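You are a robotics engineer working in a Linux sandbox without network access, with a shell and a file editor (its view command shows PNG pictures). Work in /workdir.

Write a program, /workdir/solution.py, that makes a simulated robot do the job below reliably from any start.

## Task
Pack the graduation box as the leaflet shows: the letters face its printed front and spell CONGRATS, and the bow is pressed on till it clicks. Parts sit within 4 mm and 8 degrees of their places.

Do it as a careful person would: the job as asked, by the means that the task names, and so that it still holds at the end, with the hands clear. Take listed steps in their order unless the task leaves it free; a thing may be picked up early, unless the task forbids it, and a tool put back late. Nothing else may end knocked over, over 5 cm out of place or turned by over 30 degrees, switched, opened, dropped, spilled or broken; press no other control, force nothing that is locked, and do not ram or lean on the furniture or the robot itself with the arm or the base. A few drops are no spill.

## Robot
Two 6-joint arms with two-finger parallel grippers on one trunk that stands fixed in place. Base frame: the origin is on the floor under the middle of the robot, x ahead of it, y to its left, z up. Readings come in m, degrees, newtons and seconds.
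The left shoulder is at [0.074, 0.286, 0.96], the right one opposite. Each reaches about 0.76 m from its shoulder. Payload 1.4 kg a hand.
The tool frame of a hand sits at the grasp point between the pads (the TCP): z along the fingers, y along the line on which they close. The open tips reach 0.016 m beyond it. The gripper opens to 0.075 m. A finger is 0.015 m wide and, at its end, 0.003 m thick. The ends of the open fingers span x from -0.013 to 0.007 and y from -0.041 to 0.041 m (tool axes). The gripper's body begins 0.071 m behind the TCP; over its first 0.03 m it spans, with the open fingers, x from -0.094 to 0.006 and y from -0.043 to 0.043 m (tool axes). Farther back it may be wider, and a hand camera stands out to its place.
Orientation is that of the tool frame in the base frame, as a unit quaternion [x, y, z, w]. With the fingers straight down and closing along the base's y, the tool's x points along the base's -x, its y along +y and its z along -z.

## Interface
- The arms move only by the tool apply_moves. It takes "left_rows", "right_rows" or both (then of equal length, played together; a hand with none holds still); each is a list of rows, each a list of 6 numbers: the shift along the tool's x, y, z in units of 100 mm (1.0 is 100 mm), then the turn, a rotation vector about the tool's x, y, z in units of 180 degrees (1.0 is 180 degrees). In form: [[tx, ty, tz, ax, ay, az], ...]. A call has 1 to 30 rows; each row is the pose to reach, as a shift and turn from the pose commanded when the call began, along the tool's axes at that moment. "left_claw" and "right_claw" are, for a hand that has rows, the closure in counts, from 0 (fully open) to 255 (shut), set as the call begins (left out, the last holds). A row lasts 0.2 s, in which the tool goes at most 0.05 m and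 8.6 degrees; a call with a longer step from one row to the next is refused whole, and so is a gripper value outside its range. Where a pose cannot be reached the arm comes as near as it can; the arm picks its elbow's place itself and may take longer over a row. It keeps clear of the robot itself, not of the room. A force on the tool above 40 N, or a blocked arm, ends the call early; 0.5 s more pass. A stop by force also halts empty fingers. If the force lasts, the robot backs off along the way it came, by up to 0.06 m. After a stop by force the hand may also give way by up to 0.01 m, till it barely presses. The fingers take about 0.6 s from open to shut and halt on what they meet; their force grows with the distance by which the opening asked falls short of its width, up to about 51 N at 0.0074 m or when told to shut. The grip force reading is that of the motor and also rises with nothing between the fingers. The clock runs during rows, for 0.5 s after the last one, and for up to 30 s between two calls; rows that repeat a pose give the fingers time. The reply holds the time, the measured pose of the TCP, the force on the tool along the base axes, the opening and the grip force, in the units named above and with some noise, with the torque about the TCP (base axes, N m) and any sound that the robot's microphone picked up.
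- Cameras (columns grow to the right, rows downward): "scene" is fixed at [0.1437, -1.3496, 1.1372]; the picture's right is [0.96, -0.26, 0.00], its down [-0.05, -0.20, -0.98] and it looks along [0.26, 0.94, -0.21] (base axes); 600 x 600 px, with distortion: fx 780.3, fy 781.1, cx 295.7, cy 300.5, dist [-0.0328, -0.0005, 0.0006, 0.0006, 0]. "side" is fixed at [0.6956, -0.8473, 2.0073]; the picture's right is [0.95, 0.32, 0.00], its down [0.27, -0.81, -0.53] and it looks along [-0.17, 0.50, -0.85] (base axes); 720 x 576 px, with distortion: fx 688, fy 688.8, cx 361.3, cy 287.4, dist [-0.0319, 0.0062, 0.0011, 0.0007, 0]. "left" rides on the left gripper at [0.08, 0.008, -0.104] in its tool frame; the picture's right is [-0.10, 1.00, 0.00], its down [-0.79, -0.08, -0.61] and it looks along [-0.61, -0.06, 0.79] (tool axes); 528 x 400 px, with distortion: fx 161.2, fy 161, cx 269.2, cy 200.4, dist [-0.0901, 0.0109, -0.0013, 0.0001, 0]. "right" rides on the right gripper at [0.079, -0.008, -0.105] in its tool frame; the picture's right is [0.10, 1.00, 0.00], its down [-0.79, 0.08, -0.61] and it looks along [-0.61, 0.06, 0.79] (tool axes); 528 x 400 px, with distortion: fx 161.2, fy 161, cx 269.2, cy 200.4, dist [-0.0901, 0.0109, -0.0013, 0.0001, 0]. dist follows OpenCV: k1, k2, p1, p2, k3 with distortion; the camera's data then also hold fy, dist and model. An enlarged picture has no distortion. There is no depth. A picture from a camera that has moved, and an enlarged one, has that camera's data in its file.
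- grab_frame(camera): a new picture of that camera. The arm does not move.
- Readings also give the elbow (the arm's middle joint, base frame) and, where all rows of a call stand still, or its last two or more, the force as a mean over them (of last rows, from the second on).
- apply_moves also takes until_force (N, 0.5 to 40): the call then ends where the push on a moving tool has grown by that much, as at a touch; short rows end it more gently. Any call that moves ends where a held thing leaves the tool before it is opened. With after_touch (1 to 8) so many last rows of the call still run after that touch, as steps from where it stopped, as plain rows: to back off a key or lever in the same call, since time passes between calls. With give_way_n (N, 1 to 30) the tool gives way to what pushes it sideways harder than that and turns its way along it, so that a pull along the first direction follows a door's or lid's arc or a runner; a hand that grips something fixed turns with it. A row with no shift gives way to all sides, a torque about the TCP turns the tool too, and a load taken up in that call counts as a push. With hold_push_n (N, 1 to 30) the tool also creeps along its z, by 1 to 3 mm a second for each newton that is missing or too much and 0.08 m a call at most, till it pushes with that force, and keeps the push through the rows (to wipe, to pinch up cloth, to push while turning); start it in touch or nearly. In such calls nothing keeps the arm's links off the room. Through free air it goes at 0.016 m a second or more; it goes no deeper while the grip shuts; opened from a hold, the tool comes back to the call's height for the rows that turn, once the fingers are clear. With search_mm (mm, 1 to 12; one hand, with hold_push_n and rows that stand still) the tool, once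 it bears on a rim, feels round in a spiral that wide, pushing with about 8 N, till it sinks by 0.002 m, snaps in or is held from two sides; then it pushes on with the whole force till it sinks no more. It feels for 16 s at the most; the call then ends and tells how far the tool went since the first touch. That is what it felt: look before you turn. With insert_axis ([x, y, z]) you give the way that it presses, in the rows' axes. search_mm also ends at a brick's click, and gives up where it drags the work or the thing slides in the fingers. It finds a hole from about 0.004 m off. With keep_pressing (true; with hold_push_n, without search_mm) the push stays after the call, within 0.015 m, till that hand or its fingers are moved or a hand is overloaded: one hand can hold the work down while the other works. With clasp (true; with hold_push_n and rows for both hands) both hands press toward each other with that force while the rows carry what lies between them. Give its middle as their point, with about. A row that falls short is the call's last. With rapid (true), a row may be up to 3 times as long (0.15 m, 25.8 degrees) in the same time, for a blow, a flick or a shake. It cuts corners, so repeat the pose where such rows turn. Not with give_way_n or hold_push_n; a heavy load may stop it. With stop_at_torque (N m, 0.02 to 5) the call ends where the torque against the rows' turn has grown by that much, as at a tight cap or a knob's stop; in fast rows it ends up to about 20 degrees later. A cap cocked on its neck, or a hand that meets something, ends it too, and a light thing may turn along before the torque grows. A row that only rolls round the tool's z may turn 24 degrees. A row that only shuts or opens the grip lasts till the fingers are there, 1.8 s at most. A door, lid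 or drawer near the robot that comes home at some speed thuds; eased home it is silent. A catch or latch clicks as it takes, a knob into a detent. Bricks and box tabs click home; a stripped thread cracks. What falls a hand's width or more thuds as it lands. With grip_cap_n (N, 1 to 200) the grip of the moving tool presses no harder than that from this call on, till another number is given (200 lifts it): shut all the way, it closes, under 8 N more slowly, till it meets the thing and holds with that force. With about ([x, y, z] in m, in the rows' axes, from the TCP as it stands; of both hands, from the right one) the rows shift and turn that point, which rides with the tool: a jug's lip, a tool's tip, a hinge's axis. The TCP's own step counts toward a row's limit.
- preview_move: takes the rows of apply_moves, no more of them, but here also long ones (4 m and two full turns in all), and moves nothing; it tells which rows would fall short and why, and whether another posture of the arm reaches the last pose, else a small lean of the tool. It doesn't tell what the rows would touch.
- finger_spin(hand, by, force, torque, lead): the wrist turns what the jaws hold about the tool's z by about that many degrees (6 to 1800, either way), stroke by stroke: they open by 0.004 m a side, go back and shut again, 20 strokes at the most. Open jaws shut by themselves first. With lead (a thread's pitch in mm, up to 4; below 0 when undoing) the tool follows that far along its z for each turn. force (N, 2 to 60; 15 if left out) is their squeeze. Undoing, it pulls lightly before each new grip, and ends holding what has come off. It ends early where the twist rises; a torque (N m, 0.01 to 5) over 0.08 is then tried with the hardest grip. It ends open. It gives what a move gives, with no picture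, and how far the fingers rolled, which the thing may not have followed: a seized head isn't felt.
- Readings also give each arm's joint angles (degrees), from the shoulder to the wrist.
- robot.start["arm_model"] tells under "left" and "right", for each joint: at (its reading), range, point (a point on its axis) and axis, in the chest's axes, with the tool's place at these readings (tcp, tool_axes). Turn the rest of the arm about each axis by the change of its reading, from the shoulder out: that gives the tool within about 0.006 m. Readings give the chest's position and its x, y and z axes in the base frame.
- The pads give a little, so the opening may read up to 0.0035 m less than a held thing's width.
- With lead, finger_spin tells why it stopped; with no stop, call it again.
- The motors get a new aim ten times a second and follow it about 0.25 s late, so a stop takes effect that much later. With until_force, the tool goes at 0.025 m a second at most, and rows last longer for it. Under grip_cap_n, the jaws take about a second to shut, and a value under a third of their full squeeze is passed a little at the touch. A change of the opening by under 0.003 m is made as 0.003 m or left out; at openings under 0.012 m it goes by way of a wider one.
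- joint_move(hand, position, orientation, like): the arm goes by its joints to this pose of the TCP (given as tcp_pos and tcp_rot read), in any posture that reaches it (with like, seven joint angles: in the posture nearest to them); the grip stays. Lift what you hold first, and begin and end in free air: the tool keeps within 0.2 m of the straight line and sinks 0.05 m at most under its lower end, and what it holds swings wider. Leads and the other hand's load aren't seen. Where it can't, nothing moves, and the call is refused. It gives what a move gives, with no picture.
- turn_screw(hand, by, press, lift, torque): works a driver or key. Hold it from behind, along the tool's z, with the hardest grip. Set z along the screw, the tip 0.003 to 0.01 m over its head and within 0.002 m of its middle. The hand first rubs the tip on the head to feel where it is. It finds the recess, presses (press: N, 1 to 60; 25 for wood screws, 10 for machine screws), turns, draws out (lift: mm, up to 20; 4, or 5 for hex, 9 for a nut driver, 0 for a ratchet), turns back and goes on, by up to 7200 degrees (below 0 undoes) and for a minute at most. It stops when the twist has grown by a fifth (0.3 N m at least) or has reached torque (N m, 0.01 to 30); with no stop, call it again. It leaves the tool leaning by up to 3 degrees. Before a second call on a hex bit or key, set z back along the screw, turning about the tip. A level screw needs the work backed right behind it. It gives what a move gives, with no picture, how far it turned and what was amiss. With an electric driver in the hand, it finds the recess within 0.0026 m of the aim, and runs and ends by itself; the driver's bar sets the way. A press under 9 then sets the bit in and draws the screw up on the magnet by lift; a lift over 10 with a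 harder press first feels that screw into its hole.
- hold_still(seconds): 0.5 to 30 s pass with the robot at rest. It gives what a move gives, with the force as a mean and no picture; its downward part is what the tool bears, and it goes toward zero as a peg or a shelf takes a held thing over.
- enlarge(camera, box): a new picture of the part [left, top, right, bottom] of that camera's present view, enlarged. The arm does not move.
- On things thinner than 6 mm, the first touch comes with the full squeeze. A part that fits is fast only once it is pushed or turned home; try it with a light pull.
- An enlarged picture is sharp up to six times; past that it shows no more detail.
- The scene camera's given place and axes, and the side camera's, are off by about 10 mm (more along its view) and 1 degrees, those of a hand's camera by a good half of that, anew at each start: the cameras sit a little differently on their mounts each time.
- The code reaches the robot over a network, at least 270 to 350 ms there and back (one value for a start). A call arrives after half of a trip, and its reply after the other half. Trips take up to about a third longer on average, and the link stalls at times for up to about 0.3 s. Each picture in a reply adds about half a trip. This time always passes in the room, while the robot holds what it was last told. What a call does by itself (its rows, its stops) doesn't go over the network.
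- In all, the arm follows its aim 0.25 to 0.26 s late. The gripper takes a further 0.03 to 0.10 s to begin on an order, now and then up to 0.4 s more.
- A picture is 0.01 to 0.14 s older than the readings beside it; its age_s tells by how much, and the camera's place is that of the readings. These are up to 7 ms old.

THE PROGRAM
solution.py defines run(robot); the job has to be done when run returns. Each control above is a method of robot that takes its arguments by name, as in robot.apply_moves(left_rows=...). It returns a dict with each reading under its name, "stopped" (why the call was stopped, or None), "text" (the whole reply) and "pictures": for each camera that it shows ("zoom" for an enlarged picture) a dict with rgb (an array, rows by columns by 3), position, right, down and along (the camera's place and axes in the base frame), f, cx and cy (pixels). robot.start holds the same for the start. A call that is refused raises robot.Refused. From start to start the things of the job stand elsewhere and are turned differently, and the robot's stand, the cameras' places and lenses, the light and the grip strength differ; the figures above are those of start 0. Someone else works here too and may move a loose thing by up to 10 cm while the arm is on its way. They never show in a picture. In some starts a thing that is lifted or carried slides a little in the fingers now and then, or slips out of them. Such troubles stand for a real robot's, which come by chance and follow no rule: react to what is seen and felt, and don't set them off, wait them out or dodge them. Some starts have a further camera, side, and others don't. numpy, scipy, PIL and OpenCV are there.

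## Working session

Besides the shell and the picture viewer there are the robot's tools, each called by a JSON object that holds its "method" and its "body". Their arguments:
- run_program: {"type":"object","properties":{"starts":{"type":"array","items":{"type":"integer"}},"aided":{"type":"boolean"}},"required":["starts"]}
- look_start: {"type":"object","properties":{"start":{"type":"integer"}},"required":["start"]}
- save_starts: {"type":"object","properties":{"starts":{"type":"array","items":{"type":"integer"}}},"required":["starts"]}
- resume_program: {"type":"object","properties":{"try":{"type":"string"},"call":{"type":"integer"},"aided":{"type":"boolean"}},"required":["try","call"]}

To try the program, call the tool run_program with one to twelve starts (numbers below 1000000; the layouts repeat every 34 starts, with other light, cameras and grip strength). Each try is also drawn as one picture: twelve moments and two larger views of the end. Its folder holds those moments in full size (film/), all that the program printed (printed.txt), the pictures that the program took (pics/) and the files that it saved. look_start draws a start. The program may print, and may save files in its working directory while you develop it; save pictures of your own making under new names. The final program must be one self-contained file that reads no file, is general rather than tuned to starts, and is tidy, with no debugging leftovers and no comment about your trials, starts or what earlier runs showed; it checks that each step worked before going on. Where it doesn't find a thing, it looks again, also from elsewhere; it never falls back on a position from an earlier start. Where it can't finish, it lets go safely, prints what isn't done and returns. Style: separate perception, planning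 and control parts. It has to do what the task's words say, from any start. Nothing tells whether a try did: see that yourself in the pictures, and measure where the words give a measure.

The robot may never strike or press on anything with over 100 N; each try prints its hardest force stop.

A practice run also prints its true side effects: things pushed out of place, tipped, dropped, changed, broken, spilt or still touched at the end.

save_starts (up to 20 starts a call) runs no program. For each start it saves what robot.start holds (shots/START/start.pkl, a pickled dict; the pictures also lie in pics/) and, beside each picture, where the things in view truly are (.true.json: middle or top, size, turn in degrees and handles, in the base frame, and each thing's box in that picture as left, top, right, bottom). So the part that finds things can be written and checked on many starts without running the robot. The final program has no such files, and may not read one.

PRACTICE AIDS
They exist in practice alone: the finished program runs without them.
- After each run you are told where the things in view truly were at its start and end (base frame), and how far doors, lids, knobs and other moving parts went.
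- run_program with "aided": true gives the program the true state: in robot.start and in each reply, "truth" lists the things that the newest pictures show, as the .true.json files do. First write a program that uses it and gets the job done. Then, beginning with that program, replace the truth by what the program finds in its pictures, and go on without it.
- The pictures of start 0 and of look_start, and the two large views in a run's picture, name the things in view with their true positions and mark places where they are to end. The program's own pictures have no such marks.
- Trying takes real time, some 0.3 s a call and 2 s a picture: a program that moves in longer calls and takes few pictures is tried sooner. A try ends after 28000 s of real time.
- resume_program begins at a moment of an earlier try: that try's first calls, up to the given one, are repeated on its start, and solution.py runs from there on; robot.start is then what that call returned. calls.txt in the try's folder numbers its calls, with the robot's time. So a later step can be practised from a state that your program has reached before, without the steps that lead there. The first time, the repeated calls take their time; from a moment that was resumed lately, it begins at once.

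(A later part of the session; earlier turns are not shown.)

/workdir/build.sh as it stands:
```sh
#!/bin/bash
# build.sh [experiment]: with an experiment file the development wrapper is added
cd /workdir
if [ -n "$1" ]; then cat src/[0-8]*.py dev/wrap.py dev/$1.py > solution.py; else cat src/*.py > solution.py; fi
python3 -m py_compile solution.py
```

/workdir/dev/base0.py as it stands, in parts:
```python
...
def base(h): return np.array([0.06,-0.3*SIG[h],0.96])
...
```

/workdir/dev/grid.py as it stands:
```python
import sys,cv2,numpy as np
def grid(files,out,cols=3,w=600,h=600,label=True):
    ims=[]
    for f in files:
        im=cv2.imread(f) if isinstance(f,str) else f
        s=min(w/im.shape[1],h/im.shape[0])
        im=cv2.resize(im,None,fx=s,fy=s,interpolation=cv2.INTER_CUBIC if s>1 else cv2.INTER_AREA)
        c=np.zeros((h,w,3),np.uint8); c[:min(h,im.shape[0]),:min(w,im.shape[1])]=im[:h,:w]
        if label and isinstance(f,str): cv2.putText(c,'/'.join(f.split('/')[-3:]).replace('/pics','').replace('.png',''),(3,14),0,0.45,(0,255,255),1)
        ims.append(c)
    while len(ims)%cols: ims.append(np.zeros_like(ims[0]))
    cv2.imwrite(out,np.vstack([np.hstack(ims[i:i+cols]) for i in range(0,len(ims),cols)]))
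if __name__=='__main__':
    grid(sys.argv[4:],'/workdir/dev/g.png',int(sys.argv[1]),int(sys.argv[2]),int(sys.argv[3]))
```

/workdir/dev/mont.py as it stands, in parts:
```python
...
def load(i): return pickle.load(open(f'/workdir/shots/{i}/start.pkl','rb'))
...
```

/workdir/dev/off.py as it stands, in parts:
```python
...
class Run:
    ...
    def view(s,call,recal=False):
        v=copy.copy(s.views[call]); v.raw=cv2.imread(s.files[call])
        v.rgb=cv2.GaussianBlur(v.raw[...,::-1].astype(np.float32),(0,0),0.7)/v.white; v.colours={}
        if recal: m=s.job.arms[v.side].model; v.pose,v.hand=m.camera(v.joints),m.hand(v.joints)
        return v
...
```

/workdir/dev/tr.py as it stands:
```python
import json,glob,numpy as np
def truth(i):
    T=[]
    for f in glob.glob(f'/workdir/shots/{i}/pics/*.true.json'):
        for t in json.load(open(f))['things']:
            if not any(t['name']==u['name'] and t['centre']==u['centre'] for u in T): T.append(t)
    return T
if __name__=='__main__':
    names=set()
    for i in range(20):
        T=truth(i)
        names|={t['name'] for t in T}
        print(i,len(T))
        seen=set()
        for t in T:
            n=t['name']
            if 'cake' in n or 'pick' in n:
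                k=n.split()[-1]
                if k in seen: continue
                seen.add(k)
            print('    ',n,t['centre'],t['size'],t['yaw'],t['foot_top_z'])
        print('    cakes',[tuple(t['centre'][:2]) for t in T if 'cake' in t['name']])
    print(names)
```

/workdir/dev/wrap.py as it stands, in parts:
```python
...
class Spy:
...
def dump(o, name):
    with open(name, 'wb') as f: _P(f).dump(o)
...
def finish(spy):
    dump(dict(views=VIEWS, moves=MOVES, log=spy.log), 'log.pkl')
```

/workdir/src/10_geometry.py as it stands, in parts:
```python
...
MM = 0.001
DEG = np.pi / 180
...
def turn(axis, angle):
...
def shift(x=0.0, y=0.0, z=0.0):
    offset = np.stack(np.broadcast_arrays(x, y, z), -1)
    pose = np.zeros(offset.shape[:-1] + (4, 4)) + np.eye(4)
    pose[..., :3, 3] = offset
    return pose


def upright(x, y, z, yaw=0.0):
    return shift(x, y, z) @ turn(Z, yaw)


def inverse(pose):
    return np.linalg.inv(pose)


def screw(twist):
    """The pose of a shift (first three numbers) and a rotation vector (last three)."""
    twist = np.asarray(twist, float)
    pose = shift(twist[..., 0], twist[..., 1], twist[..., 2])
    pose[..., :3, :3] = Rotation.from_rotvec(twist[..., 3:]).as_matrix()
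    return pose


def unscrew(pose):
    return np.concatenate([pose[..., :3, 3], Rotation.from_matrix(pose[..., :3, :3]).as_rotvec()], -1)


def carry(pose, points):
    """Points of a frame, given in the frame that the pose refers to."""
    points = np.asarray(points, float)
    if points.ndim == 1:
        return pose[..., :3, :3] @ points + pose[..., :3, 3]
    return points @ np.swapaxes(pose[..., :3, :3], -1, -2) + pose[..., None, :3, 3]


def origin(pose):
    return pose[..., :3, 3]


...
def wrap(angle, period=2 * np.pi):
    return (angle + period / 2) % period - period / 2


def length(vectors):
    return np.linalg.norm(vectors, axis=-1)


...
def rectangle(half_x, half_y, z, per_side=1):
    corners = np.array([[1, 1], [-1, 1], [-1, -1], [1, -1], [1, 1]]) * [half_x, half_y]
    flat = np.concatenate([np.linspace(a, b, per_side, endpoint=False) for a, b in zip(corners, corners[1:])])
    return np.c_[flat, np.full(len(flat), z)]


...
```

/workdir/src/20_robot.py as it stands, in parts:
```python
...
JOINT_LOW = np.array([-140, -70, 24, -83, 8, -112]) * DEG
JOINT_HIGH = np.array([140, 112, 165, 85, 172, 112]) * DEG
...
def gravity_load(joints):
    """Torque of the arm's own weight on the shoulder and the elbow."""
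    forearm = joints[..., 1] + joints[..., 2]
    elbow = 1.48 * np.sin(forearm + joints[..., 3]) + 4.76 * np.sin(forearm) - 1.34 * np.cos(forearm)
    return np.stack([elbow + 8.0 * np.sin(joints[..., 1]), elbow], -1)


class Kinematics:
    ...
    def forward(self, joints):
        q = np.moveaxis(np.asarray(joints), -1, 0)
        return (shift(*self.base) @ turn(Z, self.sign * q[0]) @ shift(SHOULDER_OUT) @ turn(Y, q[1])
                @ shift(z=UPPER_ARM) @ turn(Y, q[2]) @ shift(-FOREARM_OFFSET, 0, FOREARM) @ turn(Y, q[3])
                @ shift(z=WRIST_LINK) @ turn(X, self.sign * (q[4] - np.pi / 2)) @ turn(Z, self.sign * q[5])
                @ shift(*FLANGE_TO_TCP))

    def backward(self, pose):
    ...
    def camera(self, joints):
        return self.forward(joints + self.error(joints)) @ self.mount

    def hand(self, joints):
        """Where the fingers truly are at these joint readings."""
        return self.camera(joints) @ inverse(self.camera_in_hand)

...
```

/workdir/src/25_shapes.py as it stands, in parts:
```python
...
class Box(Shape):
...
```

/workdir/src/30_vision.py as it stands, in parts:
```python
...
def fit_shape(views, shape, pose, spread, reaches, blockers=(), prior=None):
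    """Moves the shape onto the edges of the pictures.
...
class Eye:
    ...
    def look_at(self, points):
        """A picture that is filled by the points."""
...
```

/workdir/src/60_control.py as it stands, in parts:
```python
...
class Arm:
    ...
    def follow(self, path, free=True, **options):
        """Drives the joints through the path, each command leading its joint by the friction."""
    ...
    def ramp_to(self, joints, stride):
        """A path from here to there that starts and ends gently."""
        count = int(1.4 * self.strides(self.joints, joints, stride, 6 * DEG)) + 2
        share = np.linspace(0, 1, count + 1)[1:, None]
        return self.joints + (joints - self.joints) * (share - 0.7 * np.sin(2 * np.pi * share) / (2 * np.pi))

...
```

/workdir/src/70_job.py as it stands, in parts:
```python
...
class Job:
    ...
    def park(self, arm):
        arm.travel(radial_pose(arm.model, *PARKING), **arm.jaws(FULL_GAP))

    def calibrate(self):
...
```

View /workdir/dev/g.png

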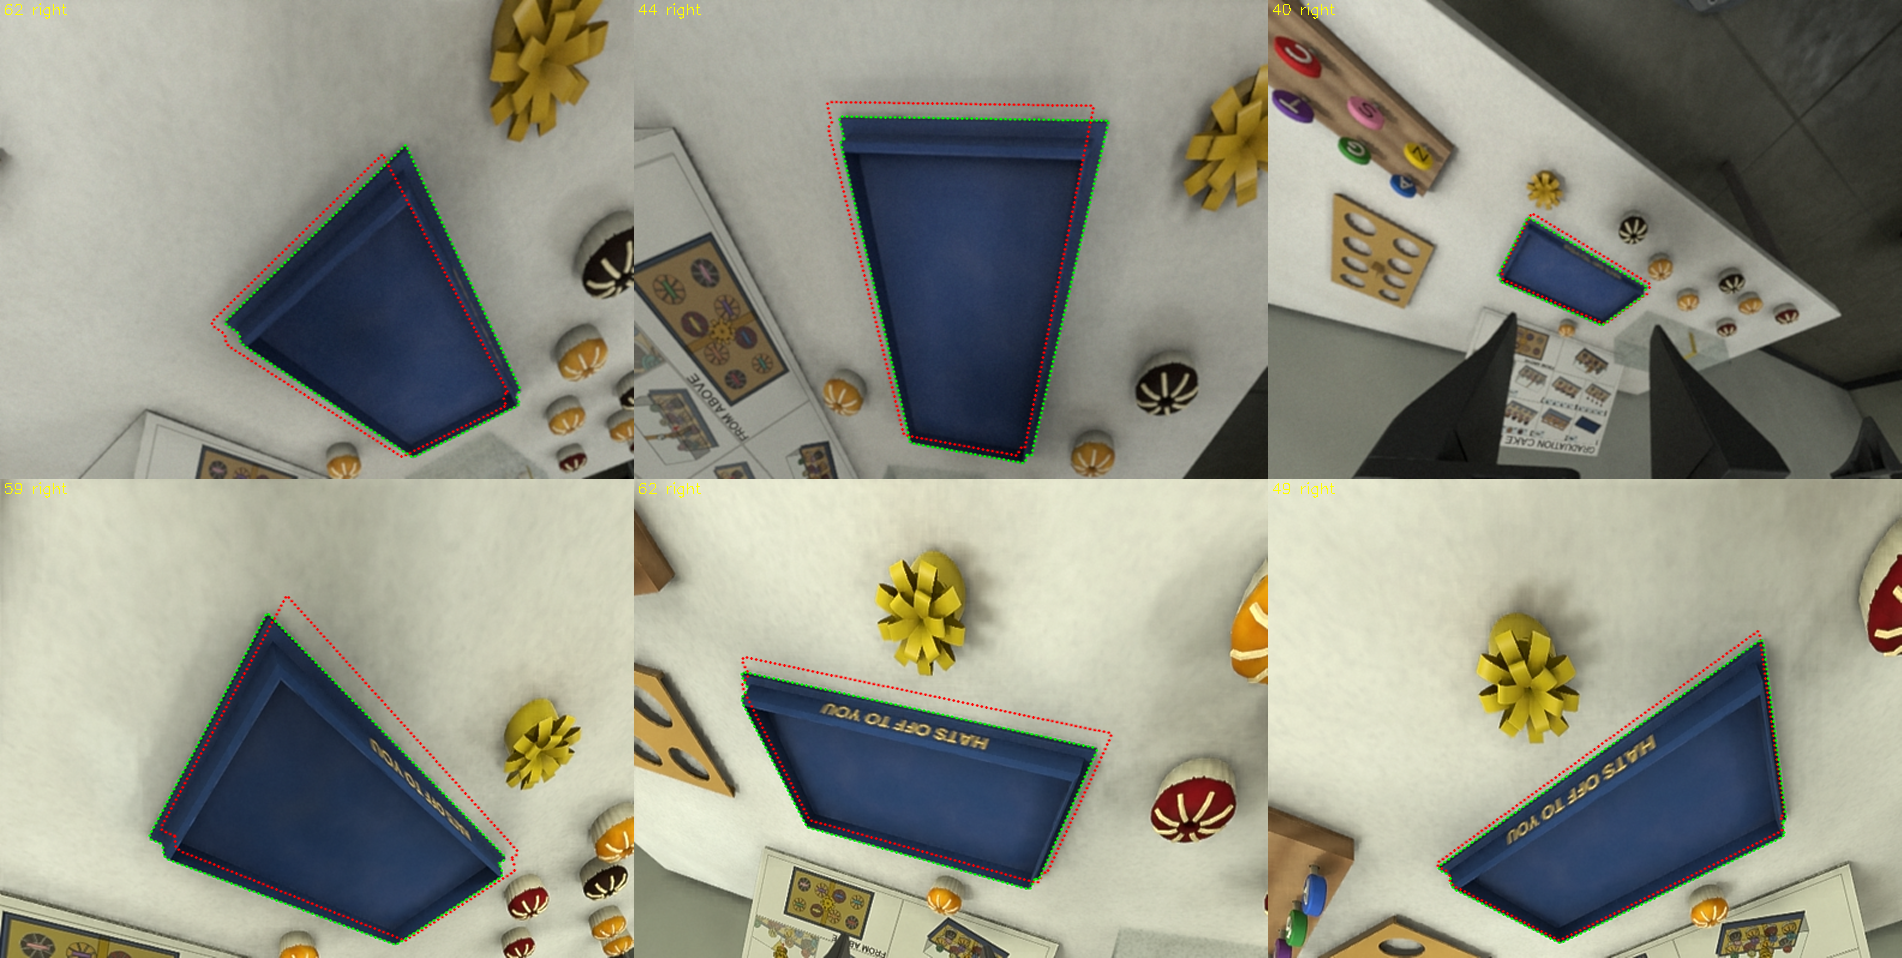

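```bash
cd /workdir/dev; cat > t4.py <<'EOF'
from off import *
np.set_printoptions(precision=1,suppress=True,linewidth=170)
def data(n,st):
    R=Run(n,st); c=R.job.calibration; tb=[t for t in truth(st) if 'box' in t['name']][0]
    s=tb['size'][0]/.278; B=upright(*tb['centre'][:2],tb['foot_top_z'][0],c.values[3]+wrap(tb['yaw']*DEG-c.values[3],np.pi))
    out={}
    for side,q,seen,W in c.sights:
        S=seen.copy(); S[:3,3]*=s; m=R.job.arms[side].model
        out.setdefault(side,[]).append((q,B@inverse(S)@inverse(m.camera_in_hand)@shift(-.0033),m))
    return out
if __name__=='__main__':
  for st,side in ((15,'right'),(17,'right'),(0,'right'),(15,'left')):
    print(st,side)
    for q,H,m in data(17,st)[side]:
        N=m.forward(q); print(np.round(q/DEG).astype(int),'dq',(m.backward(H)-q)/DEG,'dp',(origin(H)-origin(N))/MM,'rot',unscrew(inverse(N)@H)[3:]/DEG)
EOF
python3 t4.py
```

```text
15 right
[32 17 74 74 88  1] dq [ 4.3 -6.6  6.4 -6.9  4.4  4.3] dp [-10.   14.8  12. ] rot [ 2.7 -7.2  0.2]
[33 39 65 52 90  0] dq [ 2.5 -6.   8.7 -9.2  3.9  2.5] dp [-3.6 12.6 13.3] rot [ 2.5 -6.7  0.5]
[ 26  52  35  75  72 -58] dq [ 1.1 -4.   7.5 -9.7  3.2  1.5] dp [14.1  8.9  5.3] rot [ 6.2 -0.7 -1.2]
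[ 19  23  90  42  62 -59] dq [ 2.5 -6.9  7.7 -8.5  3.9  2.6] dp [-6.   7.9 16.7] rot [ 6.5 -0.8 -2.8]
[21 35 80 34 73  6] dq [ 1.9 -6.4  9.  -9.7  3.6  1.8] dp [-3.5  6.9 14.3] rot [ 1.7 -6.7 -1.6]
[ 36  21  94  35 101  41] dq [ 3.7 -5.3  5.4 -6.2  4.6  3.3] dp [-9.4 15.5 19.6] rot [-2.7 -6.6  1.6]
[ 45  47  60  50 114  12] dq [ 3.3 -5.5  8.2 -8.1  4.2  3.6] dp [-11.6  17.9  15.1] rot [ 1.2 -6.7  3.4]
[ 48  44  54  68 122  81] dq [ 3.7 -5.   7.3 -6.9  3.9  4.3] dp [-12.1  20.3  14.6] rot [-5.4 -3.5  3.9]
[ 10  59  27  81  52 -34] dq [  0.4  -4.2   8.9 -10.6   2.9   0.9] dp [18.1  0.1 -5. ] rot [ 4.8 -2.1 -2.9]
17 right
[32 17 74 73 90  0] dq [-0.7  4.1 -4.8  5.5  2.  -3.9] dp [  4.  -13.3  -4.1] rot [ 1.9  5.  -3.3]
[30 35 63 48 88  3] dq [-0.   5.7 -8.6  8.4  2.1 -3.7] dp [  2.1  -9.4 -12.2] rot [ 2.2  5.5 -3.6]
[ 36  39  56  56 106  61] dq [-0.6  5.7 -8.6  8.2  1.7 -4. ] dp [  1.7 -13.5 -13.1] rot [ 5.4  1.  -5. ]
[ 43  43  67  33 114  14] dq [-1.1  5.1 -7.9  7.8  1.5 -4.3] dp [  8.6 -15.9  -9.9] rot [ 3.1  4.3 -5.6]
[ 42  24  89  30 113  63] dq [-0.8  4.2 -4.7  5.6  1.4 -4.6] dp [  5.  -12.8 -17.5] rot [ 5.2  0.8 -6. ]
[ 34  18  99  19  91 -19] dq [-0.4  4.4 -4.9  6.1  1.8 -3.9] dp [  5.6  -9.5 -16. ] rot [-0.1  6.  -3.8]
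[ 18  24  88  31  63 -57] dq [ 0.4  4.8 -6.9  7.6  2.3 -3.1] dp [  4.5  -3.4 -12.2] rot [-3.2  4.5 -1. ]
[16 43 68 34 61 -9] dq [ 0.5  5.3 -8.8  9.1  2.2 -3.3] dp [  0.4  -3.1 -13.2] rot [ 1.   5.4 -1.1]
[  9  56  34  67  52 -32] dq [  1.    7.4 -13.   11.7   2.1  -2.9] dp [-12.1   0.1 -13.6] rot [-1.5  5.5  0. ]
[ 50  57  32  68 123  38] dq [ -0.1   7.1 -12.1  10.6   1.5  -3.7] dp [ -4.4 -16.3  -9.4] rot [ 4.1  2.9 -6.7]
0 right
[32 17 74 75 90  2] dq [-0.5  2.1 -2.7  4.1  0.6 -2.7] dp [-1.6 -9.1 -0.9] rot [ 0.8  3.5 -2.3]
[33 27 85 34 90  3] dq [-0.9  2.6 -3.6  4.9  0.1 -3.4] dp [  1.9 -11.5  -7.6] rot [ 0.7  3.9 -2.7]
[17 25 96 25 63 -9] dq [-0.2  2.9 -3.9  5.3  0.4 -3. ] dp [-0.  -5.2 -9.1] rot [-0.2  3.8 -0.8]
[ 11  18  97  43  54 -81] dq [-0.1  3.1 -3.9  5.   0.5 -2.7] dp [ 0.7 -1.9 -6.5] rot [-3.2  0.9 -0.2]
[ 28   2 119  18  78 -37] dq [-0.9  2.7 -2.7  4.3 -0.1 -3.4] dp [ 2.4 -8.3 -9.9] rot [-2.1  3.6 -1.7]
[ 39   4 115  20 103  45] dq [-1.2  2.1 -1.7  3.2 -0.2 -3.8] dp [  1.4 -11.8 -11.6] rot [ 2.9  2.4 -3.7]
[ 53  23  89  46 125  88] dq [-1.3  1.8 -1.5  2.8  0.2 -4.2] dp [  3.  -13.9  -9.8] rot [ 3.3 -0.4 -5. ]
[ 43  43  60  56 113  55] dq [-0.6  3.1 -4.8  5.3  0.4 -3.4] dp [  0.3 -11.1  -6.3] rot [ 3.2  1.6 -4.2]
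[ 41  55  23  82 102  15] dq [-0.8  5.5 -9.6  8.4  0.3 -2.6] dp [ -4.  -16.   -6.7] rot [ 1.6  4.1 -2.7]
[ 28  39  54  70  75 -70] dq [-0.3  4.3 -6.6  6.4  0.6 -2.9] dp [ 0.3 -5.7 -6.7] rot [-3.5  1.9 -1.6]
15 left
[32 17 75 74 90 -2] dq [ 1.1 -1.9  2.2 -2.2  1.1 -0.5] dp [-2.1 -2.8  2. ] rot [-0.9 -1.9  1.6]
[27 34 72 47 90  0] dq [ 1.  -1.8  2.4 -2.2  0.9 -1.1] dp [-2.9 -4.5  4. ] rot [-0.5 -1.6  2. ]
[ 42  38  79  34 116  12] dq [ 0.9 -1.2  2.  -2.   1.2 -1. ] dp [-2.9 -2.6  3.2] rot [-0.4 -1.6  1.1]
[ 45  29  80  52 124  82] dq [ 1.1 -1.   1.8 -1.7  1.2 -0.5] dp [-4.4 -3.9  1.3] rot [ 1.3 -1.   0.8]
[ 32  15 102  26 101  41] dq [ 1.3 -1.5  1.4 -1.3  1.3 -1. ] dp [-4.4 -3.5  4.7] rot [ 0.6 -1.6  1.7]
[ 24  11 107  25  79 -38] dq [ 1.2 -1.8  1.6 -1.5  1.4 -0.9] dp [-3.2 -3.4  5.6] rot [-1.4 -0.7  2.1]
[ 13  36  78  37  63 -10] dq [ 0.6 -2.   2.4 -2.2  0.9 -1.4] dp [-1.6 -1.9  4.3] rot [-0.8 -1.2  2.6]
[  9  28  84  49  55 -80] dq [ 0.6 -2.   2.3 -2.2  0.9 -0.9] dp [-0.9 -2.4  4.5] rot [-1.3  0.5  2.5]
[ 15  46  45  73  65 -52] dq [ 0.4 -3.   4.6 -3.6  0.8 -1.1] dp [ 0.2 -1.   3.6] rot [-1.7 -0.4  2.2]
[ 39  58  22  84 114  55] dq [ 0.9 -4.2  8.2 -5.2  1.  -0.6] dp [-2.8 -4.4  1.5] rot [ 0.8 -1.5  0.9]
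```

```bash
cd /workdir/dev; cat > t5.py <<'EOF'
from off import *
np.set_printoptions(precision=1,suppress=True,linewidth=170)
RUNS=[(17,15),(17,17),(17,0),(17,2),(17,9),(17,4),(16,12)]
def mix(m,q,dr,dp):
    H=m.forward(q+dr); H[:,:3,3]=origin(m.forward(q+dp)); return H
def fl(q,k): e=np.zeros_like(q); e[:,1:3]=k*gravity_load(q); return e
def rotbase(m,q,x,frame):
    N=m.forward(q); A=turn(Z,m.sign*q[:,0]) if frame else np.eye(4)+0*N
    H=A@screw(np.r_[0,0,0,x[:3]])@inverse(A)@N; H[:,:3,3]=origin(m.forward(q+x[3:9]+fl(q,x[9:11]))); return H
MODELS={'offs':(lambda m,q,x:m.forward(q+x[:6]+fl(q,x[6:8])),[3*DEG]*6+[.1*DEG]*2),
 'split':(lambda m,q,x:mix(m,q,x[:6]+fl(q,x[6:8]),x[8:14]+fl(q,x[14:16])),([3*DEG]*6+[.1*DEG]*2)*2),
 'alpha':(lambda m,q,x:mix(m,q,x[:6]+fl(q,x[6:8]),(.5+x[8])*(x[:6]+fl(q,x[6:8]))),[3*DEG]*6+[.1*DEG]*2+[1]),
 'rotbase':(lambda m,q,x:rotbase(m,q,x,0),[3*DEG]*9+[.1*DEG]*2),
 'rotarm':(lambda m,q,x:rotbase(m,q,x,1),[3*DEG]*9+[.1*DEG]*2),
 'offs+base':(lambda m,q,x:shift(*m.base)@screw(x[8:14])@shift(*-m.base)@m.forward(q+x[:6]+fl(q,x[6:8])),[3*DEG]*6+[.1*DEG]*2+[.03]*3+[3*DEG]*3),
}
def solve(R,side,model,fixbox=True):
    c=R.job.calibration; tb=[t for t in truth(R.st) if 'box' in t['name']][0]; m=R.job.arms[side].model
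    s=tb['size'][0]/.278; B=upright(*tb['centre'][:2],tb['foot_top_z'][0],c.values[3]+wrap(tb['yaw']*DEG-c.values[3],np.pi))
    q,seen,W=map(np.array,zip(*[x[1:] for x in c.sights if x[0]==side])); f,pr=model; M=shift(.0033)@m.camera_in_hand
    pr=np.r_[[.5*MM]*3,.3*DEG,.002,[1*MM]*3,[.5*DEG]*3,pr]
    def parts(x):
        H=f(m,q,x[11:]); C=H@screw(x[5:11])@M; E=inverse(C)@B@upright(*x[:4]); E[:,:3,3]/=s+x[4]
        S=seen.copy(); S[:,:3,3]*=s+x[4]; Ht=B@upright(*x[:4])@inverse(S)@inverse(screw(x[5:11])@M)
        return np.einsum('nij,nj->ni',W,unscrew(inverse(seen)@E)),unscrew(inverse(H)@Ht)
    x=least_squares(lambda x:np.r_[parts(x)[0].ravel(),x/pr],np.zeros(len(pr)),x_scale=pr).x
    r,d=parts(x); return np.sqrt(np.mean(r**2)),np.sqrt(np.mean(d[:,:3]**2))/MM,np.sqrt(np.mean(d[:,3:]**2))/DEG,x
if __name__=='__main__':
  for n,st in RUNS:
    R=Run(n,st)
    for side in ('left','right'):
        out={k:solve(R,side,v) for k,v in MODELS.items()}
        print(st,side,' '.join('%s %.2f(%.1f %.2f)'%(k,*v[:3]) for k,v in out.items()))
        if st in (15,17): print('     split',out['split'][3][11:]/DEG,'base',out['offs+base'][3][11:]/([DEG]*8+[MM]*3+[DEG]*3))
EOF
python3 t5.py
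```

```text
15 left offs 1.03(1.1 0.19) split 0.77(0.7 0.14) alpha 0.97(1.1 0.18) rotbase 0.80(0.7 0.16) rotarm 0.71(0.7 0.12) offs+base 0.71(0.7 0.11)
     split [ 0.2 -0.6 -0.6 -0.6  0.7 -1.6 -0.   0.   0.1 -1.5  1.1 -1.  -1.1 -0.7  0.1 -0. ] base [ 0.1 -0.   0.5 -2.1 -0.  -1.1  0.   0.  -6.5  0.6  2.4  0.6 -0.8 -0.1]
15 right offs 3.17(4.0 0.24) split 2.88(3.9 0.31) alpha 3.02(3.8 0.25) rotbase 3.69(3.8 0.72) rotarm 2.95(3.9 0.35) offs+base 2.97(4.1 0.30)
     split [ 1.2 -2.  -2.  -2.   2.8  0.2 -0.  -0.1  2.5 -9.5  7.5 -9.3  4.1 -3.9  0.6 -0.3] base [ -0.1  -1.8   6.7 -12.3   3.5  -0.9   0.2  -0.3 -30.4  10.5  23.7   0.8   0.7  -0.1]
17 left offs 1.34(1.5 0.18) split 1.29(1.4 0.15) alpha 1.33(1.5 0.17) rotbase 1.79(1.5 0.37) rotarm 1.35(1.4 0.17) offs+base 1.05(1.1 0.14)
     split [-0.6  0.6  0.6  0.6 -0.2  2.5  0.1  0.1 -1.2  0.2 -0.8  2.  -1.   1.2 -0.   0.1] base [-0.1 -0.6  0.3  2.9 -0.6  2.8  0.1  0.1 13.   2.7 -3.4 -0.  -1.   0.1]
17 right offs 2.47(2.6 0.27) split 2.35(2.5 0.21) alpha 2.47(2.6 0.28) rotbase 3.26(2.5 0.63) rotarm 2.47(2.5 0.28) offs+base 2.40(2.6 0.28)
     split [-0.3  1.2  1.2  1.2  2.2 -3.1  0.1  0.1 -0.1  5.1 -5.5  7.6  1.8 -0.8 -0.2 -0. ] base [ 0.3  2.7 -5.   8.2  1.8 -2.4  0.   0.  10.6 -1.6 -8.1 -0.2 -1.1  0.3]
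0 left offs 1.00(1.2 0.17) split 0.97(1.1 0.13) alpha 0.99(1.2 0.15) rotbase 1.26(1.2 0.27) rotarm 1.02(1.1 0.15) offs+base 0.79(0.8 0.12)
0 right offs 1.41(1.5 0.23) split 1.40(1.5 0.21) alpha 1.41(1.6 0.24) rotbase 1.92(1.5 0.38) rotarm 1.40(1.5 0.18) offs+base 1.24(1.2 0.17)
2 left offs 1.10(1.1 0.22) split 1.04(0.9 0.21) alpha 1.08(1.0 0.22) rotbase 1.11(1.0 0.27) rotarm 1.07(1.0 0.25) offs+base 1.00(1.0 0.20)
2 right offs 1.08(1.3 0.18) split 1.02(1.2 0.17) alpha 1.04(1.3 0.17) rotbase 1.05(1.2 0.20) rotarm 1.02(1.2 0.19) offs+base 1.01(1.2 0.17)
9 left offs 0.60(0.7 0.13) split 0.54(0.6 0.13) alpha 0.59(0.7 0.13) rotbase 0.60(0.6 0.15) rotarm 0.55(0.6 0.13) offs+base 0.57(0.6 0.13)
9 right offs 1.28(1.5 0.24) split 1.09(1.4 0.16) alpha 1.25(1.5 0.20) rotbase 1.37(1.4 0.30) rotarm 1.15(1.3 0.17) offs+base 0.96(1.0 0.15)
4 left offs 1.14(1.1 0.18) split 1.04(1.0 0.17) alpha 1.13(1.1 0.17) rotbase 1.14(1.0 0.25) rotarm 1.01(1.0 0.16) offs+base 0.94(1.0 0.14)
4 right offs 1.09(1.1 0.17) split 1.02(1.0 0.18) alpha 1.06(1.0 0.16) rotbase 1.36(1.1 0.29) rotarm 1.09(1.0 0.17) offs+base 0.96(0.9 0.17)
12 left offs 1.15(1.4 0.24) split 0.79(0.9 0.12) alpha 1.09(1.4 0.25) rotbase 1.57(1.2 0.41) rotarm 1.22(0.9 0.25) offs+base 0.61(0.7 0.08)
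12 right offs 1.04(1.2 0.25) split 0.89(1.0 0.23) alpha 1.00(1.1 0.24) rotbase 1.56(1.1 0.43) rotarm 1.20(1.0 0.32) offs+base 0.73(0.6 0.14)
```

```bash
cd /workdir; cat > dev/x2.py <<'EOF'
def run(robot):
    spy = Spy(robot)
    try:
        job = Job(spy); job.calibrate(); c = job.calibration; arm = job.arms['right']; eye = job.eyes['right']; m = arm.model
        rng = np.random.default_rng(0); target = origin(c.box); corners = carry(c.box, rectangle(.14, .08, 0))
        def ok(q):
            H = m.hand(q); C = m.camera(q); p = carry(inverse(C), corners); t = carry(inverse(C), target)
            return (q > JOINT_LOW).all() and (q < JOINT_HIGH).all() and H[2, 3] > target[2] + .125 and C[2, 3] > target[2] + .14 and H[0, 3] < target[0] and length(origin(H)[:2] - m.base[:2]) > .26 and (p[:, 2] > .06).all() and (abs(p[:, 0] / p[:, 2]) < 1.25).all() and (p[:, 1] / p[:, 2] > -1.3).all() and t[1] / t[2] < -.05 and length(t) < .5
        Q = []
        q0 = np.array([33, 33, 68, 55, 90, 0]) * DEG
        for j in range(6):
            L = [q0 + np.eye(6)[j] * a * DEG for a in np.arange(-60, 61, (8, 5, 7, 8, 10, 20)[j])]
            Q += [q for q in L if ok(q)]
        n0 = len(Q); P = []
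        while len(P) < 55:
            q = rng.uniform(JOINT_LOW, JOINT_HIGH) * [.5, 1, 1, 1, 1, 1]
            if -20 * DEG < q[1] < 75 * DEG and q[3] > -10 * DEG and abs(q[4] - 1.57) < .8 and ok(q): P.append(q)
        while P: Q.append(P.pop(int(np.argmin(length(np.array(P) - Q[-1])))))
        print(n0, len(Q)); job.extra = []
        for q in Q:
            if m.hand(np.linspace(arm.joints, q, 12))[:, 2, 3].min() < target[2] + .1: arm.follow(arm.ramp_to(q0, .035))
            arm.follow(arm.ramp_to(q, .035)); job.extra.append(eye.look_at(carry(c.box, rectangle(0.18, 0.12, 0))))
        job.park(arm); dump(job, 'job.pkl')
    finally: finish(spy)
EOF
./build.sh x2
```

```text
(no output)
```

{"method": "run_program", "body": {"starts": [15,17]}}

```text
start 15: the program ran to its end; ended at 396 s after 230 calls; force stops 0; side effects: none; picture: runs/018_start15/film.png
truly, at the start (base frame, m): graduation gift box middle [0.586, 0.038, 0.746], turned -88.0 degrees; card insert middle [0.778, -0.282, 0.751], turned -6.0 degrees; chocolate bite cake middle [0.388, 0.257, 0.753], turned -68.0 degrees; lemon bite cake middle [0.447, 0.129, 0.753], turned -11.0 degrees; red velvet bite cake middle [0.365, 0.447, 0.753], turned -167.0 degrees; lemon bite cake middle [0.469, 0.244, 0.753], turned -55.0 degrees; lemon bite cake middle [0.397, 0.351, 0.753], turned -156.0 degrees; red velvet bite cake middle [0.471, 0.402, 0.753], turned 146.0 degrees; lemon bite cake middle [0.718, 0.11, 0.753], turned 128.0 degrees; chocolate bite cake middle [0.422, 0.035, 0.753], turned -172.0 degrees; red letter pick middle [0.475, -0.329, 0.765], turned -103.0 degrees; orange letter pick middle [0.514, -0.388, 0.765], turned -103.0 degrees; yellow letter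 pick middle [0.497, -0.233, 0.765], turned -103.0 degrees; green letter pick middle [0.536, -0.293, 0.765], turned -103.0 degrees; teal letter pick middle [0.464, -0.377, 0.765], turned -103.0 degrees; blue letter pick middle [0.547, -0.245, 0.765], turned -103.0 degrees
truly, at the end (base frame, m): graduation gift box middle [0.586, 0.038, 0.746], turned -88.0 degrees; card insert middle [0.778, -0.282, 0.751], turned -6.0 degrees; chocolate bite cake middle [0.388, 0.257, 0.753], turned -68.0 degrees; lemon bite cake middle [0.447, 0.129, 0.753], turned -11.0 degrees; red velvet bite cake middle [0.365, 0.447, 0.753], turned -167.0 degrees; lemon bite cake middle [0.469, 0.244, 0.753], turned -55.0 degrees; lemon bite cake middle [0.397, 0.351, 0.753], turned -156.0 degrees; red velvet bite cake middle [0.471, 0.402, 0.753], turned 146.0 degrees; lemon bite cake middle [0.718, 0.11, 0.753], turned 128.0 degrees; chocolate bite cake middle [0.422, 0.035, 0.753], turned -172.0 degrees; red letter pick middle [0.475, -0.329, 0.765], turned -103.0 degrees; orange letter pick middle [0.514, -0.388, 0.765], turned -103.0 degrees; yellow letter pick middle [0.497, -0.233, 0.765], turned -103.0 degrees; green letter pick middle [0.536, -0.293, 0.765], turned -103.0 degrees; teal letter pick middle [0.464, -0.377, 0.765], turned -103.0 degrees; blue letter pick middle [0.547, -0.245, 0.765], turned -103.0 degrees
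23 78

start 17: the program ran to its end; ended at 438 s after 242 calls; force stops 0; side effects: none; picture: runs/018_start17/film.png
truly, at the start (base frame, m): graduation gift box middle [0.606, 0.0, 0.745], turned -78.0 degrees; card insert middle [0.67, -0.336, 0.75], turned -82.0 degrees; chocolate bite cake middle [0.421, 0.213, 0.752], turned -79.0 degrees; lemon bite cake middle [0.413, 0.357, 0.752], turned -120.0 degrees; red velvet bite cake middle [0.529, 0.298, 0.752], turned 166.0 degrees; lemon bite cake middle [0.734, 0.064, 0.752], turned 4.0 degrees; lemon bite cake middle [0.395, 0.456, 0.752], turned -94.0 degrees; red velvet bite cake middle [0.499, 0.179, 0.752], turned -145.0 degrees; lemon bite cake middle [0.41, 0.142, 0.752], turned -155.0 degrees; chocolate bite cake middle [0.485, 0.514, 0.752], turned 112.0 degrees; red letter pick middle [0.495, -0.308, 0.764], turned -67.0 degrees; orange letter pick middle [0.561, -0.333, 0.764], turned -67.0 degrees; yellow letter pick middle [0.457, -0.218, 0.764], turned -67.0 degrees; green letter pick middle [0.523, -0.243, 0.764], turned -67.0 degrees; teal letter pick middle [0.514, -0.353, 0.764], turned -67.0 degrees; blue letter pick middle [0.503, -0.198, 0.764], turned -67.0 degrees
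truly, at the end (base frame, m): graduation gift box middle [0.606, 0.0, 0.745], turned -78.0 degrees; card insert middle [0.67, -0.336, 0.75], turned -82.0 degrees; chocolate bite cake middle [0.421, 0.213, 0.752], turned -79.0 degrees; lemon bite cake middle [0.413, 0.357, 0.752], turned -120.0 degrees; red velvet bite cake middle [0.529, 0.298, 0.752], turned 166.0 degrees; lemon bite cake middle [0.734, 0.064, 0.752], turned 4.0 degrees; lemon bite cake middle [0.395, 0.456, 0.752], turned -94.0 degrees; red velvet bite cake middle [0.499, 0.179, 0.752], turned -145.0 degrees; lemon bite cake middle [0.41, 0.142, 0.752], turned -155.0 degrees; chocolate bite cake middle [0.485, 0.514, 0.752], turned 112.0 degrees; red letter pick middle [0.495, -0.308, 0.764], turned -67.0 degrees; orange letter pick middle [0.561, -0.333, 0.764], turned -67.0 degrees; yellow letter pick middle [0.457, -0.218, 0.764], turned -67.0 degrees; green letter pick middle [0.523, -0.243, 0.764], turned -67.0 degrees; teal letter pick middle [0.514, -0.353, 0.764], turned -67.0 degrees; blue letter pick middle [0.503, -0.198, 0.764], turned -67.0 degrees
29 84
```

```bash
cd /workdir/dev; cat > t6.py <<'EOF'
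from off import *
import pickle
np.set_printoptions(precision=1,suppress=True,linewidth=170)
out={}
for st in (15,17):
    R=Run(18,st); c=R.job.calibration; tb=[t for t in truth(st) if 'box' in t['name']][0]; m=R.job.arms['right'].model
    s=tb['size'][0]/.278; B=upright(*tb['centre'][:2],tb['foot_top_z'][0],c.values[3]+wrap(tb['yaw']*DEG-c.values[3],np.pi)); D=[]
    for k,v in enumerate(R.job.extra):
        v=R.view(v.call); f=fit_shape([v],Box(s),c.box,[.03]*3+[5*DEG]*3,np.array([30,30,20,14,9,5,3,2,1])*MM)
        if f.support<.8: continue
        seen=inverse(v.pose)@f.pose; H=B@inverse(seen)@inverse(m.camera_in_hand)@shift(-.0033); q=v.joints; N=m.forward(q); A=turn(Z,-q[0])[:3,:3]
        D.append(dict(q=q,H=H,seen=seen,info=f.information,k=k))
        if k<(23 if st==15 else 29): print(np.round(q/DEG).astype(int),'dq',(m.backward(H)-q)/DEG,'dp',A@(origin(H)-origin(N))/MM,'rot',A@unscrew(H@inverse(N))[3:]/DEG)
    print(len(D)); out[st]=(D,B,m.camera_in_hand)
pickle.dump(out,open('sweep.pkl','wb'))
EOF
python3 t6.py
```

```text
[21 33 68 55 90 -2] dq [ 2.  -6.5  8.7 -8.9  3.4  2.1] dp [ 1.3  8.  12.9] rot [-1.9 -6.7 -1.4]
[29 33 68 55 89  0] dq [ 2.8 -6.6  8.6 -8.7  4.2  2.6] dp [ 0.8 12.7 14.5] rot [-2.4 -6.8 -1.5]
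[37 33 69 54 90  0] dq [ 3.5 -5.9  7.5 -8.2  4.4  3.2] dp [ 2.8 18.3 15. ] rot [-2.3 -6.8 -1.4]
[33 33 68 55 90  0] dq [ 3.2 -6.5  8.6 -9.   4.2  2.7] dp [ 2.2 16.5 14.1] rot [-2.3 -7.  -1.2]
[33 38 68 55 90  0] dq [ 2.8 -6.1  8.5 -9.2  4.1  2.9] dp [ 4.2 13.8 11.8] rot [-2.5 -6.9 -1.4]
[33 43 68 55 90  0] dq [ 2.8 -5.7  8.4 -9.5  3.4  2.7] dp [ 6.4 15.7  8.3] rot [-2.2 -6.9 -0.7]
[33 33 71 54 89  0] dq [ 3.2 -6.3  8.2 -8.6  4.4  3.1] dp [ 2.3 15.6 14. ] rot [-2.4 -6.9 -1.5]
[33 33 78 55 90  0] dq [ 3.2 -5.8  7.5 -8.5  3.7  3.2] dp [ 4.1 16.   9.9] rot [-2.3 -7.  -1. ]
[33 33 68 51 89  0] dq [ 2.9 -6.5  8.5 -8.8  4.4  2.8] dp [ 1.2 14.1 16.2] rot [-2.2 -6.9 -1.8]
[33 33 68 58 90  0] dq [ 3.5 -6.4  8.3 -8.7  4.   3.1] dp [ 2.6 18.9 13.6] rot [-2.2 -7.  -0.9]
[33 33 68 67 90  0] dq [ 3.3 -6.3  8.2 -8.7  4.   3.5] dp [ 3.8 15.7  8.8] rot [-2.7 -7.  -1.2]
[33 33 68 55 70  0] dq [ 2.9 -6.6  8.8 -9.7  4.4  2.7] dp [ 2.  14.1 11.6] rot [-2.5 -6.8 -1.4]
[33 33 68 54 80  0] dq [ 3.2 -6.5  8.7 -9.4  3.9  2.8] dp [ 2.1 17.3 13.3] rot [-2.  -6.9 -1.1]
[33 33 68 55 90  0] dq [ 3.  -6.6  8.7 -8.9  4.   2.9] dp [ 1.5 15.8 14.6] rot [-2.  -7.  -1.4]
[ 33  33  69  54 100   0] dq [ 3.5 -6.4  8.2 -8.   4.1  3. ] dp [ 0.3 19.4 16. ] rot [-2.1 -6.9 -1. ]
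[ 33  33  68  55 110   0] dq [ 3.2 -6.4  8.3 -7.8  4.   3.5] dp [-0.9 17.7 15.9] rot [-1.9 -7.3 -1.5]
[ 33  33  68  55  90 -60] dq [ 3.3 -6.4  8.2 -8.5  4.5  3. ] dp [-0.6 16.2 19. ] rot [-2.4 -6.8 -1.5]
[ 33  33  68  55  90 -40] dq [ 3.1 -6.4  8.2 -8.6  4.   2.9] dp [ 0.8 15.9 17.3] rot [-2.1 -6.9 -1.4]
[ 33  33  68  55  90 -20] dq [ 3.5 -6.4  8.3 -8.5  4.5  2.9] dp [ 0.9 17.8 15.9] rot [-2.5 -6.9 -1.2]
[33 33 68 55 90  0] dq [ 3.1 -6.5  8.4 -8.5  4.2  2.9] dp [ 1. 16. 15.] rot [-2.2 -6.8 -1.3]
[33 33 68 55 90 20] dq [ 2.9 -6.5  8.6 -9.1  4.2  2.8] dp [ 2.5 14.2 13.7] rot [-2.3 -7.  -1.5]
[33 33 68 55 90 40] dq [ 3.4 -6.4  8.2 -8.3  4.1  2.8] dp [ 0.9 18.3 15.4] rot [-2.1 -6.7 -1. ]
[33 33 68 55 90 60] dq [ 3.  -6.5  8.5 -8.8  4.2  2.8] dp [ 1.4 14.9 16. ] rot [-2.3 -7.  -1.3]
77
[13 33 67 55 90  0] dq [ 0.2  5.8 -8.9  8.3  2.  -2.7] dp [-1.4 -6.1 -6.6] rot [-2.9  5.3  2. ]
[21 33 67 55 90  0] dq [-0.1  5.9 -8.4  7.9  2.3 -3.2] dp [-1.7 -9.9 -9.1] rot [-3.3  5.5  2.1]
[29 33 68 55 90  0] dq [-0.4  5.8 -8.2  7.9  2.  -3.5] dp [ -2.  -12.   -9.5] rot [-3.1  5.6  2.2]
[37 33 68 55 90  0] dq [-0.8  5.5 -7.9  7.8  2.3 -4. ] dp [ -3.2 -16.3  -8.1] rot [-3.5  5.5  2.1]
[45 33 67 55 90  0] dq [-1.   5.3 -7.   7.5  1.9 -4.4] dp [ -4.9 -17.4 -11.2] rot [-3.4  5.8  2.3]
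[33 18 68 55 90  0] dq [-0.2  5.  -5.8  6.5  1.9 -3.7] dp [ -1.3  -9.9 -14.8] rot [-3.7  5.7  1.7]
[33 23 69 54 90  0] dq [-0.5  5.1 -6.7  7.   1.9 -3.9] dp [ -1.9 -12.7 -11. ] rot [-3.6  5.4  1.8]
[33 28 68 55 90  0] dq [-0.2  5.4 -7.6  7.5  1.9 -3.9] dp [ -1.8 -10.4  -9.3] rot [-3.4  5.4  2.4]
[33 33 68 55 90  0] dq [-0.6  5.6 -8.2  7.9  2.  -3.8] dp [ -2.1 -13.6  -7.7] rot [-3.2  5.4  2.2]
[33 38 68 55 90  0] dq [-0.3  5.8 -9.   8.5  2.3 -3.9] dp [ -2.2 -12.2  -5.8] rot [-3.3  5.4  2.8]
[33 33 57 56 90  0] dq [-0.5  6.1 -8.6  8.   1.8 -3.7] dp [ -2.3 -12.4 -14.3] rot [-3.4  5.6  1.8]
[33 33 64 55 90  0] dq [-0.2  5.8 -8.   7.8  2.1 -3.9] dp [ -2.7 -11.  -11.8] rot [-3.6  5.6  2.4]
[33 33 71 55 90  0] dq [-0.6  5.6 -7.7  7.6  2.  -3.7] dp [ -2.6 -13.2  -9. ] rot [-3.1  5.6  2.4]
[33 33 68 43 90  0] dq [-0.3  5.5 -8.1  8.   1.7 -3.9] dp [ -1.8 -10.3 -11.8] rot [-3.5  5.5  2.1]
[33 33 68 51 90  0] dq [-0.6  5.6 -8.2  8.   2.2 -3.8] dp [ -2.1 -14.6  -9.2] rot [-3.6  5.4  1.9]
[33 33 68 59 90  0] dq [-0.2  5.7 -8.4  7.9  2.1 -3.8] dp [ -1.6 -10.9  -6.2] rot [-3.1  5.3  2.8]
[33 33 68 55 70  0] dq [-0.7  5.7 -7.9  8.2  2.2 -4.1] dp [ -1.8 -14.7 -12.5] rot [-3.4  4.6  2.1]
[33 33 68 55 80  0] dq [-0.3  5.5 -8.3  8.3  2.1 -4. ] dp [ -2.4 -11.6  -8.4] rot [-3.3  4.9  2.6]
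[33 33 68 56 90  0] dq [-0.6  5.7 -7.9  7.7  1.9 -3.9] dp [ -2.4 -13.3  -9.9] rot [-3.2  5.6  2.4]
[ 33  33  68  56 100   0] dq [-0.3  5.6 -8.2  7.8  2.  -3.7] dp [ -2.1 -10.4  -5.7] rot [-3.1  5.9  2.4]
[ 33  33  68  56 110   0] dq [-0.6  5.6 -7.6  7.2  1.9 -3.8] dp [ -2.1 -12.7  -7.3] rot [-3.   6.6  2. ]
[ 33  33  67  56 120   0] dq [-0.2  5.7 -7.7  7.1  1.9 -3.6] dp [-0.4 -8.6 -5.7] rot [-2.9  6.9  2. ]
[ 33  33  68  55  90 -60] dq [-0.5  5.7 -8.1  8.   2.3 -3.7] dp [ -0.5 -12.   -9.3] rot [-3.4  5.7  2.1]
[ 33  33  67  56  90 -40] dq [-0.2  5.7 -8.6  8.2  2.1 -3.8] dp [-0.3 -9.5 -6.3] rot [-3.3  5.4  2.6]
[ 33  33  68  55  90 -20] dq [-0.6  5.4 -7.4  7.5  2.2 -3.9] dp [ -2.6 -14.   -9.4] rot [-3.4  5.5  2.3]
[33 33 68 55 90  0] dq [-0.3  5.8 -8.   7.7  1.9 -3.9] dp [ -2.3 -10.7  -9.9] rot [-3.2  5.6  2.6]
[33 33 67 55 90 20] dq [-0.7  5.8 -8.1  7.9  2.1 -3.9] dp [ -3.2 -14.5 -11.5] rot [-3.4  5.7  2.2]
[33 33 68 55 90 40] dq [-0.3  5.7 -7.9  7.7  1.8 -4. ] dp [ -3.5 -10.7 -12.8] rot [-3.2  5.6  2.7]
[33 33 68 56 90 60] dq [-0.7  5.7 -7.8  7.7  2.2 -4. ] dp [ -3.6 -13.7 -13.9] rot [-3.4  5.6  2.3]
84
```

```bash
cd /workdir/dev; cat > t7.py <<'EOF'
from off import *
import pickle
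np.set_printoptions(precision=2,suppress=True,linewidth=170)
out=pickle.load(open('sweep.pkl','rb'))
def fl(q,k): e=np.zeros_like(q); e[:,1:3]=k*gravity_load(q); return e
for st,(D,B,M) in out.items():
    R=Run(18,st); m=R.job.arms['right'].model; mv=[k for k in R.moves if k['side']=='right']
    q=np.array([d['q'] for d in D]); H=np.array([d['H'] for d in D]); S=[];E=[]
    for d in D:
        call=R.job.extra[d['k']].call; s=np.zeros(6)
        for k in mv:
            if k['call']<call: s=np.clip(s+(k['q']-k['q0'])/(0.15*DEG),-1,1); e=k['cmd']-k['q']
        S.append(s);E.append(e)
    S=np.array(S);E=np.array(E)
    terms={'off':(6,3*DEG,lambda x:x+0*q),'flex':(2,.2*DEG,lambda x:fl(q,x)),'back':(6,.5*DEG,lambda x:x*S),'lag':(6,.5,lambda x:x*E),'gain':(6,.1,lambda x:x*(q-q.mean(0))),'quad':(6,.1,lambda x:x*(q-q.mean(0))**2)}
    for use,bs in ((['off','flex'],0),(['off','flex'],1),(['off','flex','back'],1),(['off','back'],1),(['off','flex','lag'],1),(['off','flex','back','gain'],1),(['off','flex','back','gain'],0),(['off','flex','back','gain','quad'],1),(['off','flex','back'],2)):
        pr=np.r_[[.01]*3,[1*DEG]*3,[.2 if bs else 1e-3]*3,[3*DEG if bs==2 else 1e-4]*2,.3*DEG,np.concatenate([[terms[u][1]]*terms[u][0] for u in use])]
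        def res(x):
            e=0;i=12
            for u in use: e=e+terms[u][2](x[i:i+terms[u][0]]); i+=terms[u][0]
            P=shift(*m.base)@screw(x[6:12])@shift(*-m.base)@m.forward(q+e)@screw(x[:6])
            return unscrew(inverse(P)@H)/([MM]*3+[DEG]*3)
        x=least_squares(lambda x:np.r_[(res(x)/([.5]*3+[.1]*3)).ravel(),x/pr],np.zeros(len(pr)),x_scale=pr).x; r=res(x)
        print(st,use,bs,'rms',r[:,:3].std(0),r[:,3:].std(0))
        if use==['off','flex','back'] or (use[-1]=='gain' and bs): print('      tool',x[:6]/([MM]*3+[DEG]*3),'base',x[6:12]/([MM]*3+[DEG]*3),'\n      ',x[12:]/DEG)
EOF
python3 t7.py
```

```text
15 ['off', 'flex'] 0 rms [2.46 2.64 3.42] [0.25 0.24 0.25]
15 ['off', 'flex'] 1 rms [2.45 2.6  3.47] [0.25 0.23 0.25]
15 ['off', 'flex', 'back'] 1 rms [2.45 2.55 3.43] [0.22 0.22 0.21]
      tool [-0.4   0.42 -3.5   0.05  0.17  0.06] base [-27.6    4.36   3.69   0.    -0.01   0.  ] 
       [ 0.4  -1.72  1.45 -7.64  2.65  0.52  0.13 -0.03 -0.04 -0.07 -0.04 -0.04 -0.15 -0.08]
15 ['off', 'back'] 1 rms [2.47 2.4  3.82] [0.27 0.24 0.2 ]
15 ['off', 'flex', 'lag'] 1 rms [2.43 2.56 3.47] [0.22 0.23 0.22]
15 ['off', 'flex', 'back', 'gain'] 1 rms [2.54 2.57 2.76] [0.23 0.18 0.21]
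      tool [-0.25  0.32 -1.05  0.07  0.17  0.05] base [-26.85   4.96   5.78  -0.    -0.01   0.  ] 
       [ 0.38  3.07 -0.55 -7.84  2.62  0.51 -0.49  0.47 -0.07 -0.09 -0.05 -0.   -0.21 -0.09  0.75  4.49 -0.15 -0.46  0.48 -0.09]
15 ['off', 'flex', 'back', 'gain'] 0 rms [2.5  2.61 2.73] [0.23 0.19 0.22]
15 ['off', 'flex', 'back', 'gain', 'quad'] 1 rms [2.5  2.59 2.69] [0.25 0.18 0.2 ]
15 ['off', 'flex', 'back'] 2 rms [2.41 2.54 3.43] [0.2  0.2  0.17]
      tool [-0.52  0.36 -3.46  0.04  0.18  0.06] base [-27.9    4.32   3.22   0.38  -0.8    0.  ] 
       [ 0.37 -0.82  1.31 -7.63  2.59  0.53  0.12 -0.02 -0.04 -0.08 -0.05 -0.05 -0.2  -0.09]
17 ['off', 'flex'] 0 rms [3.09 2.83 1.92] [0.25 0.25 0.24]
17 ['off', 'flex'] 1 rms [3.09 2.8  1.92] [0.26 0.25 0.24]
17 ['off', 'flex', 'back'] 1 rms [2.76 2.4  1.64] [0.23 0.23 0.2 ]
      tool [-0.57 -0.33 -1.27  0.13  0.1  -0.31] base [17.34  4.5  -7.6  -0.02 -0.03  0.  ] 
       [ 0.28 -0.07 -1.49  6.05  1.99 -2.83  0.06  0.07 -0.23 -0.15 -0.   -0.13 -0.09 -0.08]
17 ['off', 'back'] 1 rms [2.79 2.5  1.53] [0.26 0.24 0.2 ]
17 ['off', 'flex', 'lag'] 1 rms [2.8  2.54 1.53] [0.23 0.23 0.2 ]
17 ['off', 'flex', 'back', 'gain'] 1 rms [2.75 2.3  1.72] [0.22 0.2  0.18]
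      tool [-0.55 -0.4  -2.16  0.12  0.09 -0.31] base [17.84  4.91 -7.11 -0.03 -0.02  0.  ] 
       [ 0.28  1.51 -0.87  5.69  2.   -2.83 -0.13  0.04 -0.22 -0.14  0.   -0.12 -0.11 -0.08 -0.04  0.87 -0.48 -0.34  0.21 -0.08]
17 ['off', 'flex', 'back', 'gain'] 0 rms [2.72 2.31 1.74] [0.23 0.2  0.18]
17 ['off', 'flex', 'back', 'gain', 'quad'] 1 rms [2.2  1.93 1.8 ] [0.2  0.22 0.18]
17 ['off', 'flex', 'back'] 2 rms [2.68 2.37 1.53] [0.2  0.19 0.16]
      tool [-0.71 -0.59 -1.19  0.06  0.12 -0.29] base [17.87  3.45 -7.99 -0.16 -0.69  0.  ] 
       [ 0.36  0.5  -1.13  6.04  1.73 -2.61  0.05  0.02 -0.23 -0.13 -0.02 -0.14 -0.11 -0.07]
```

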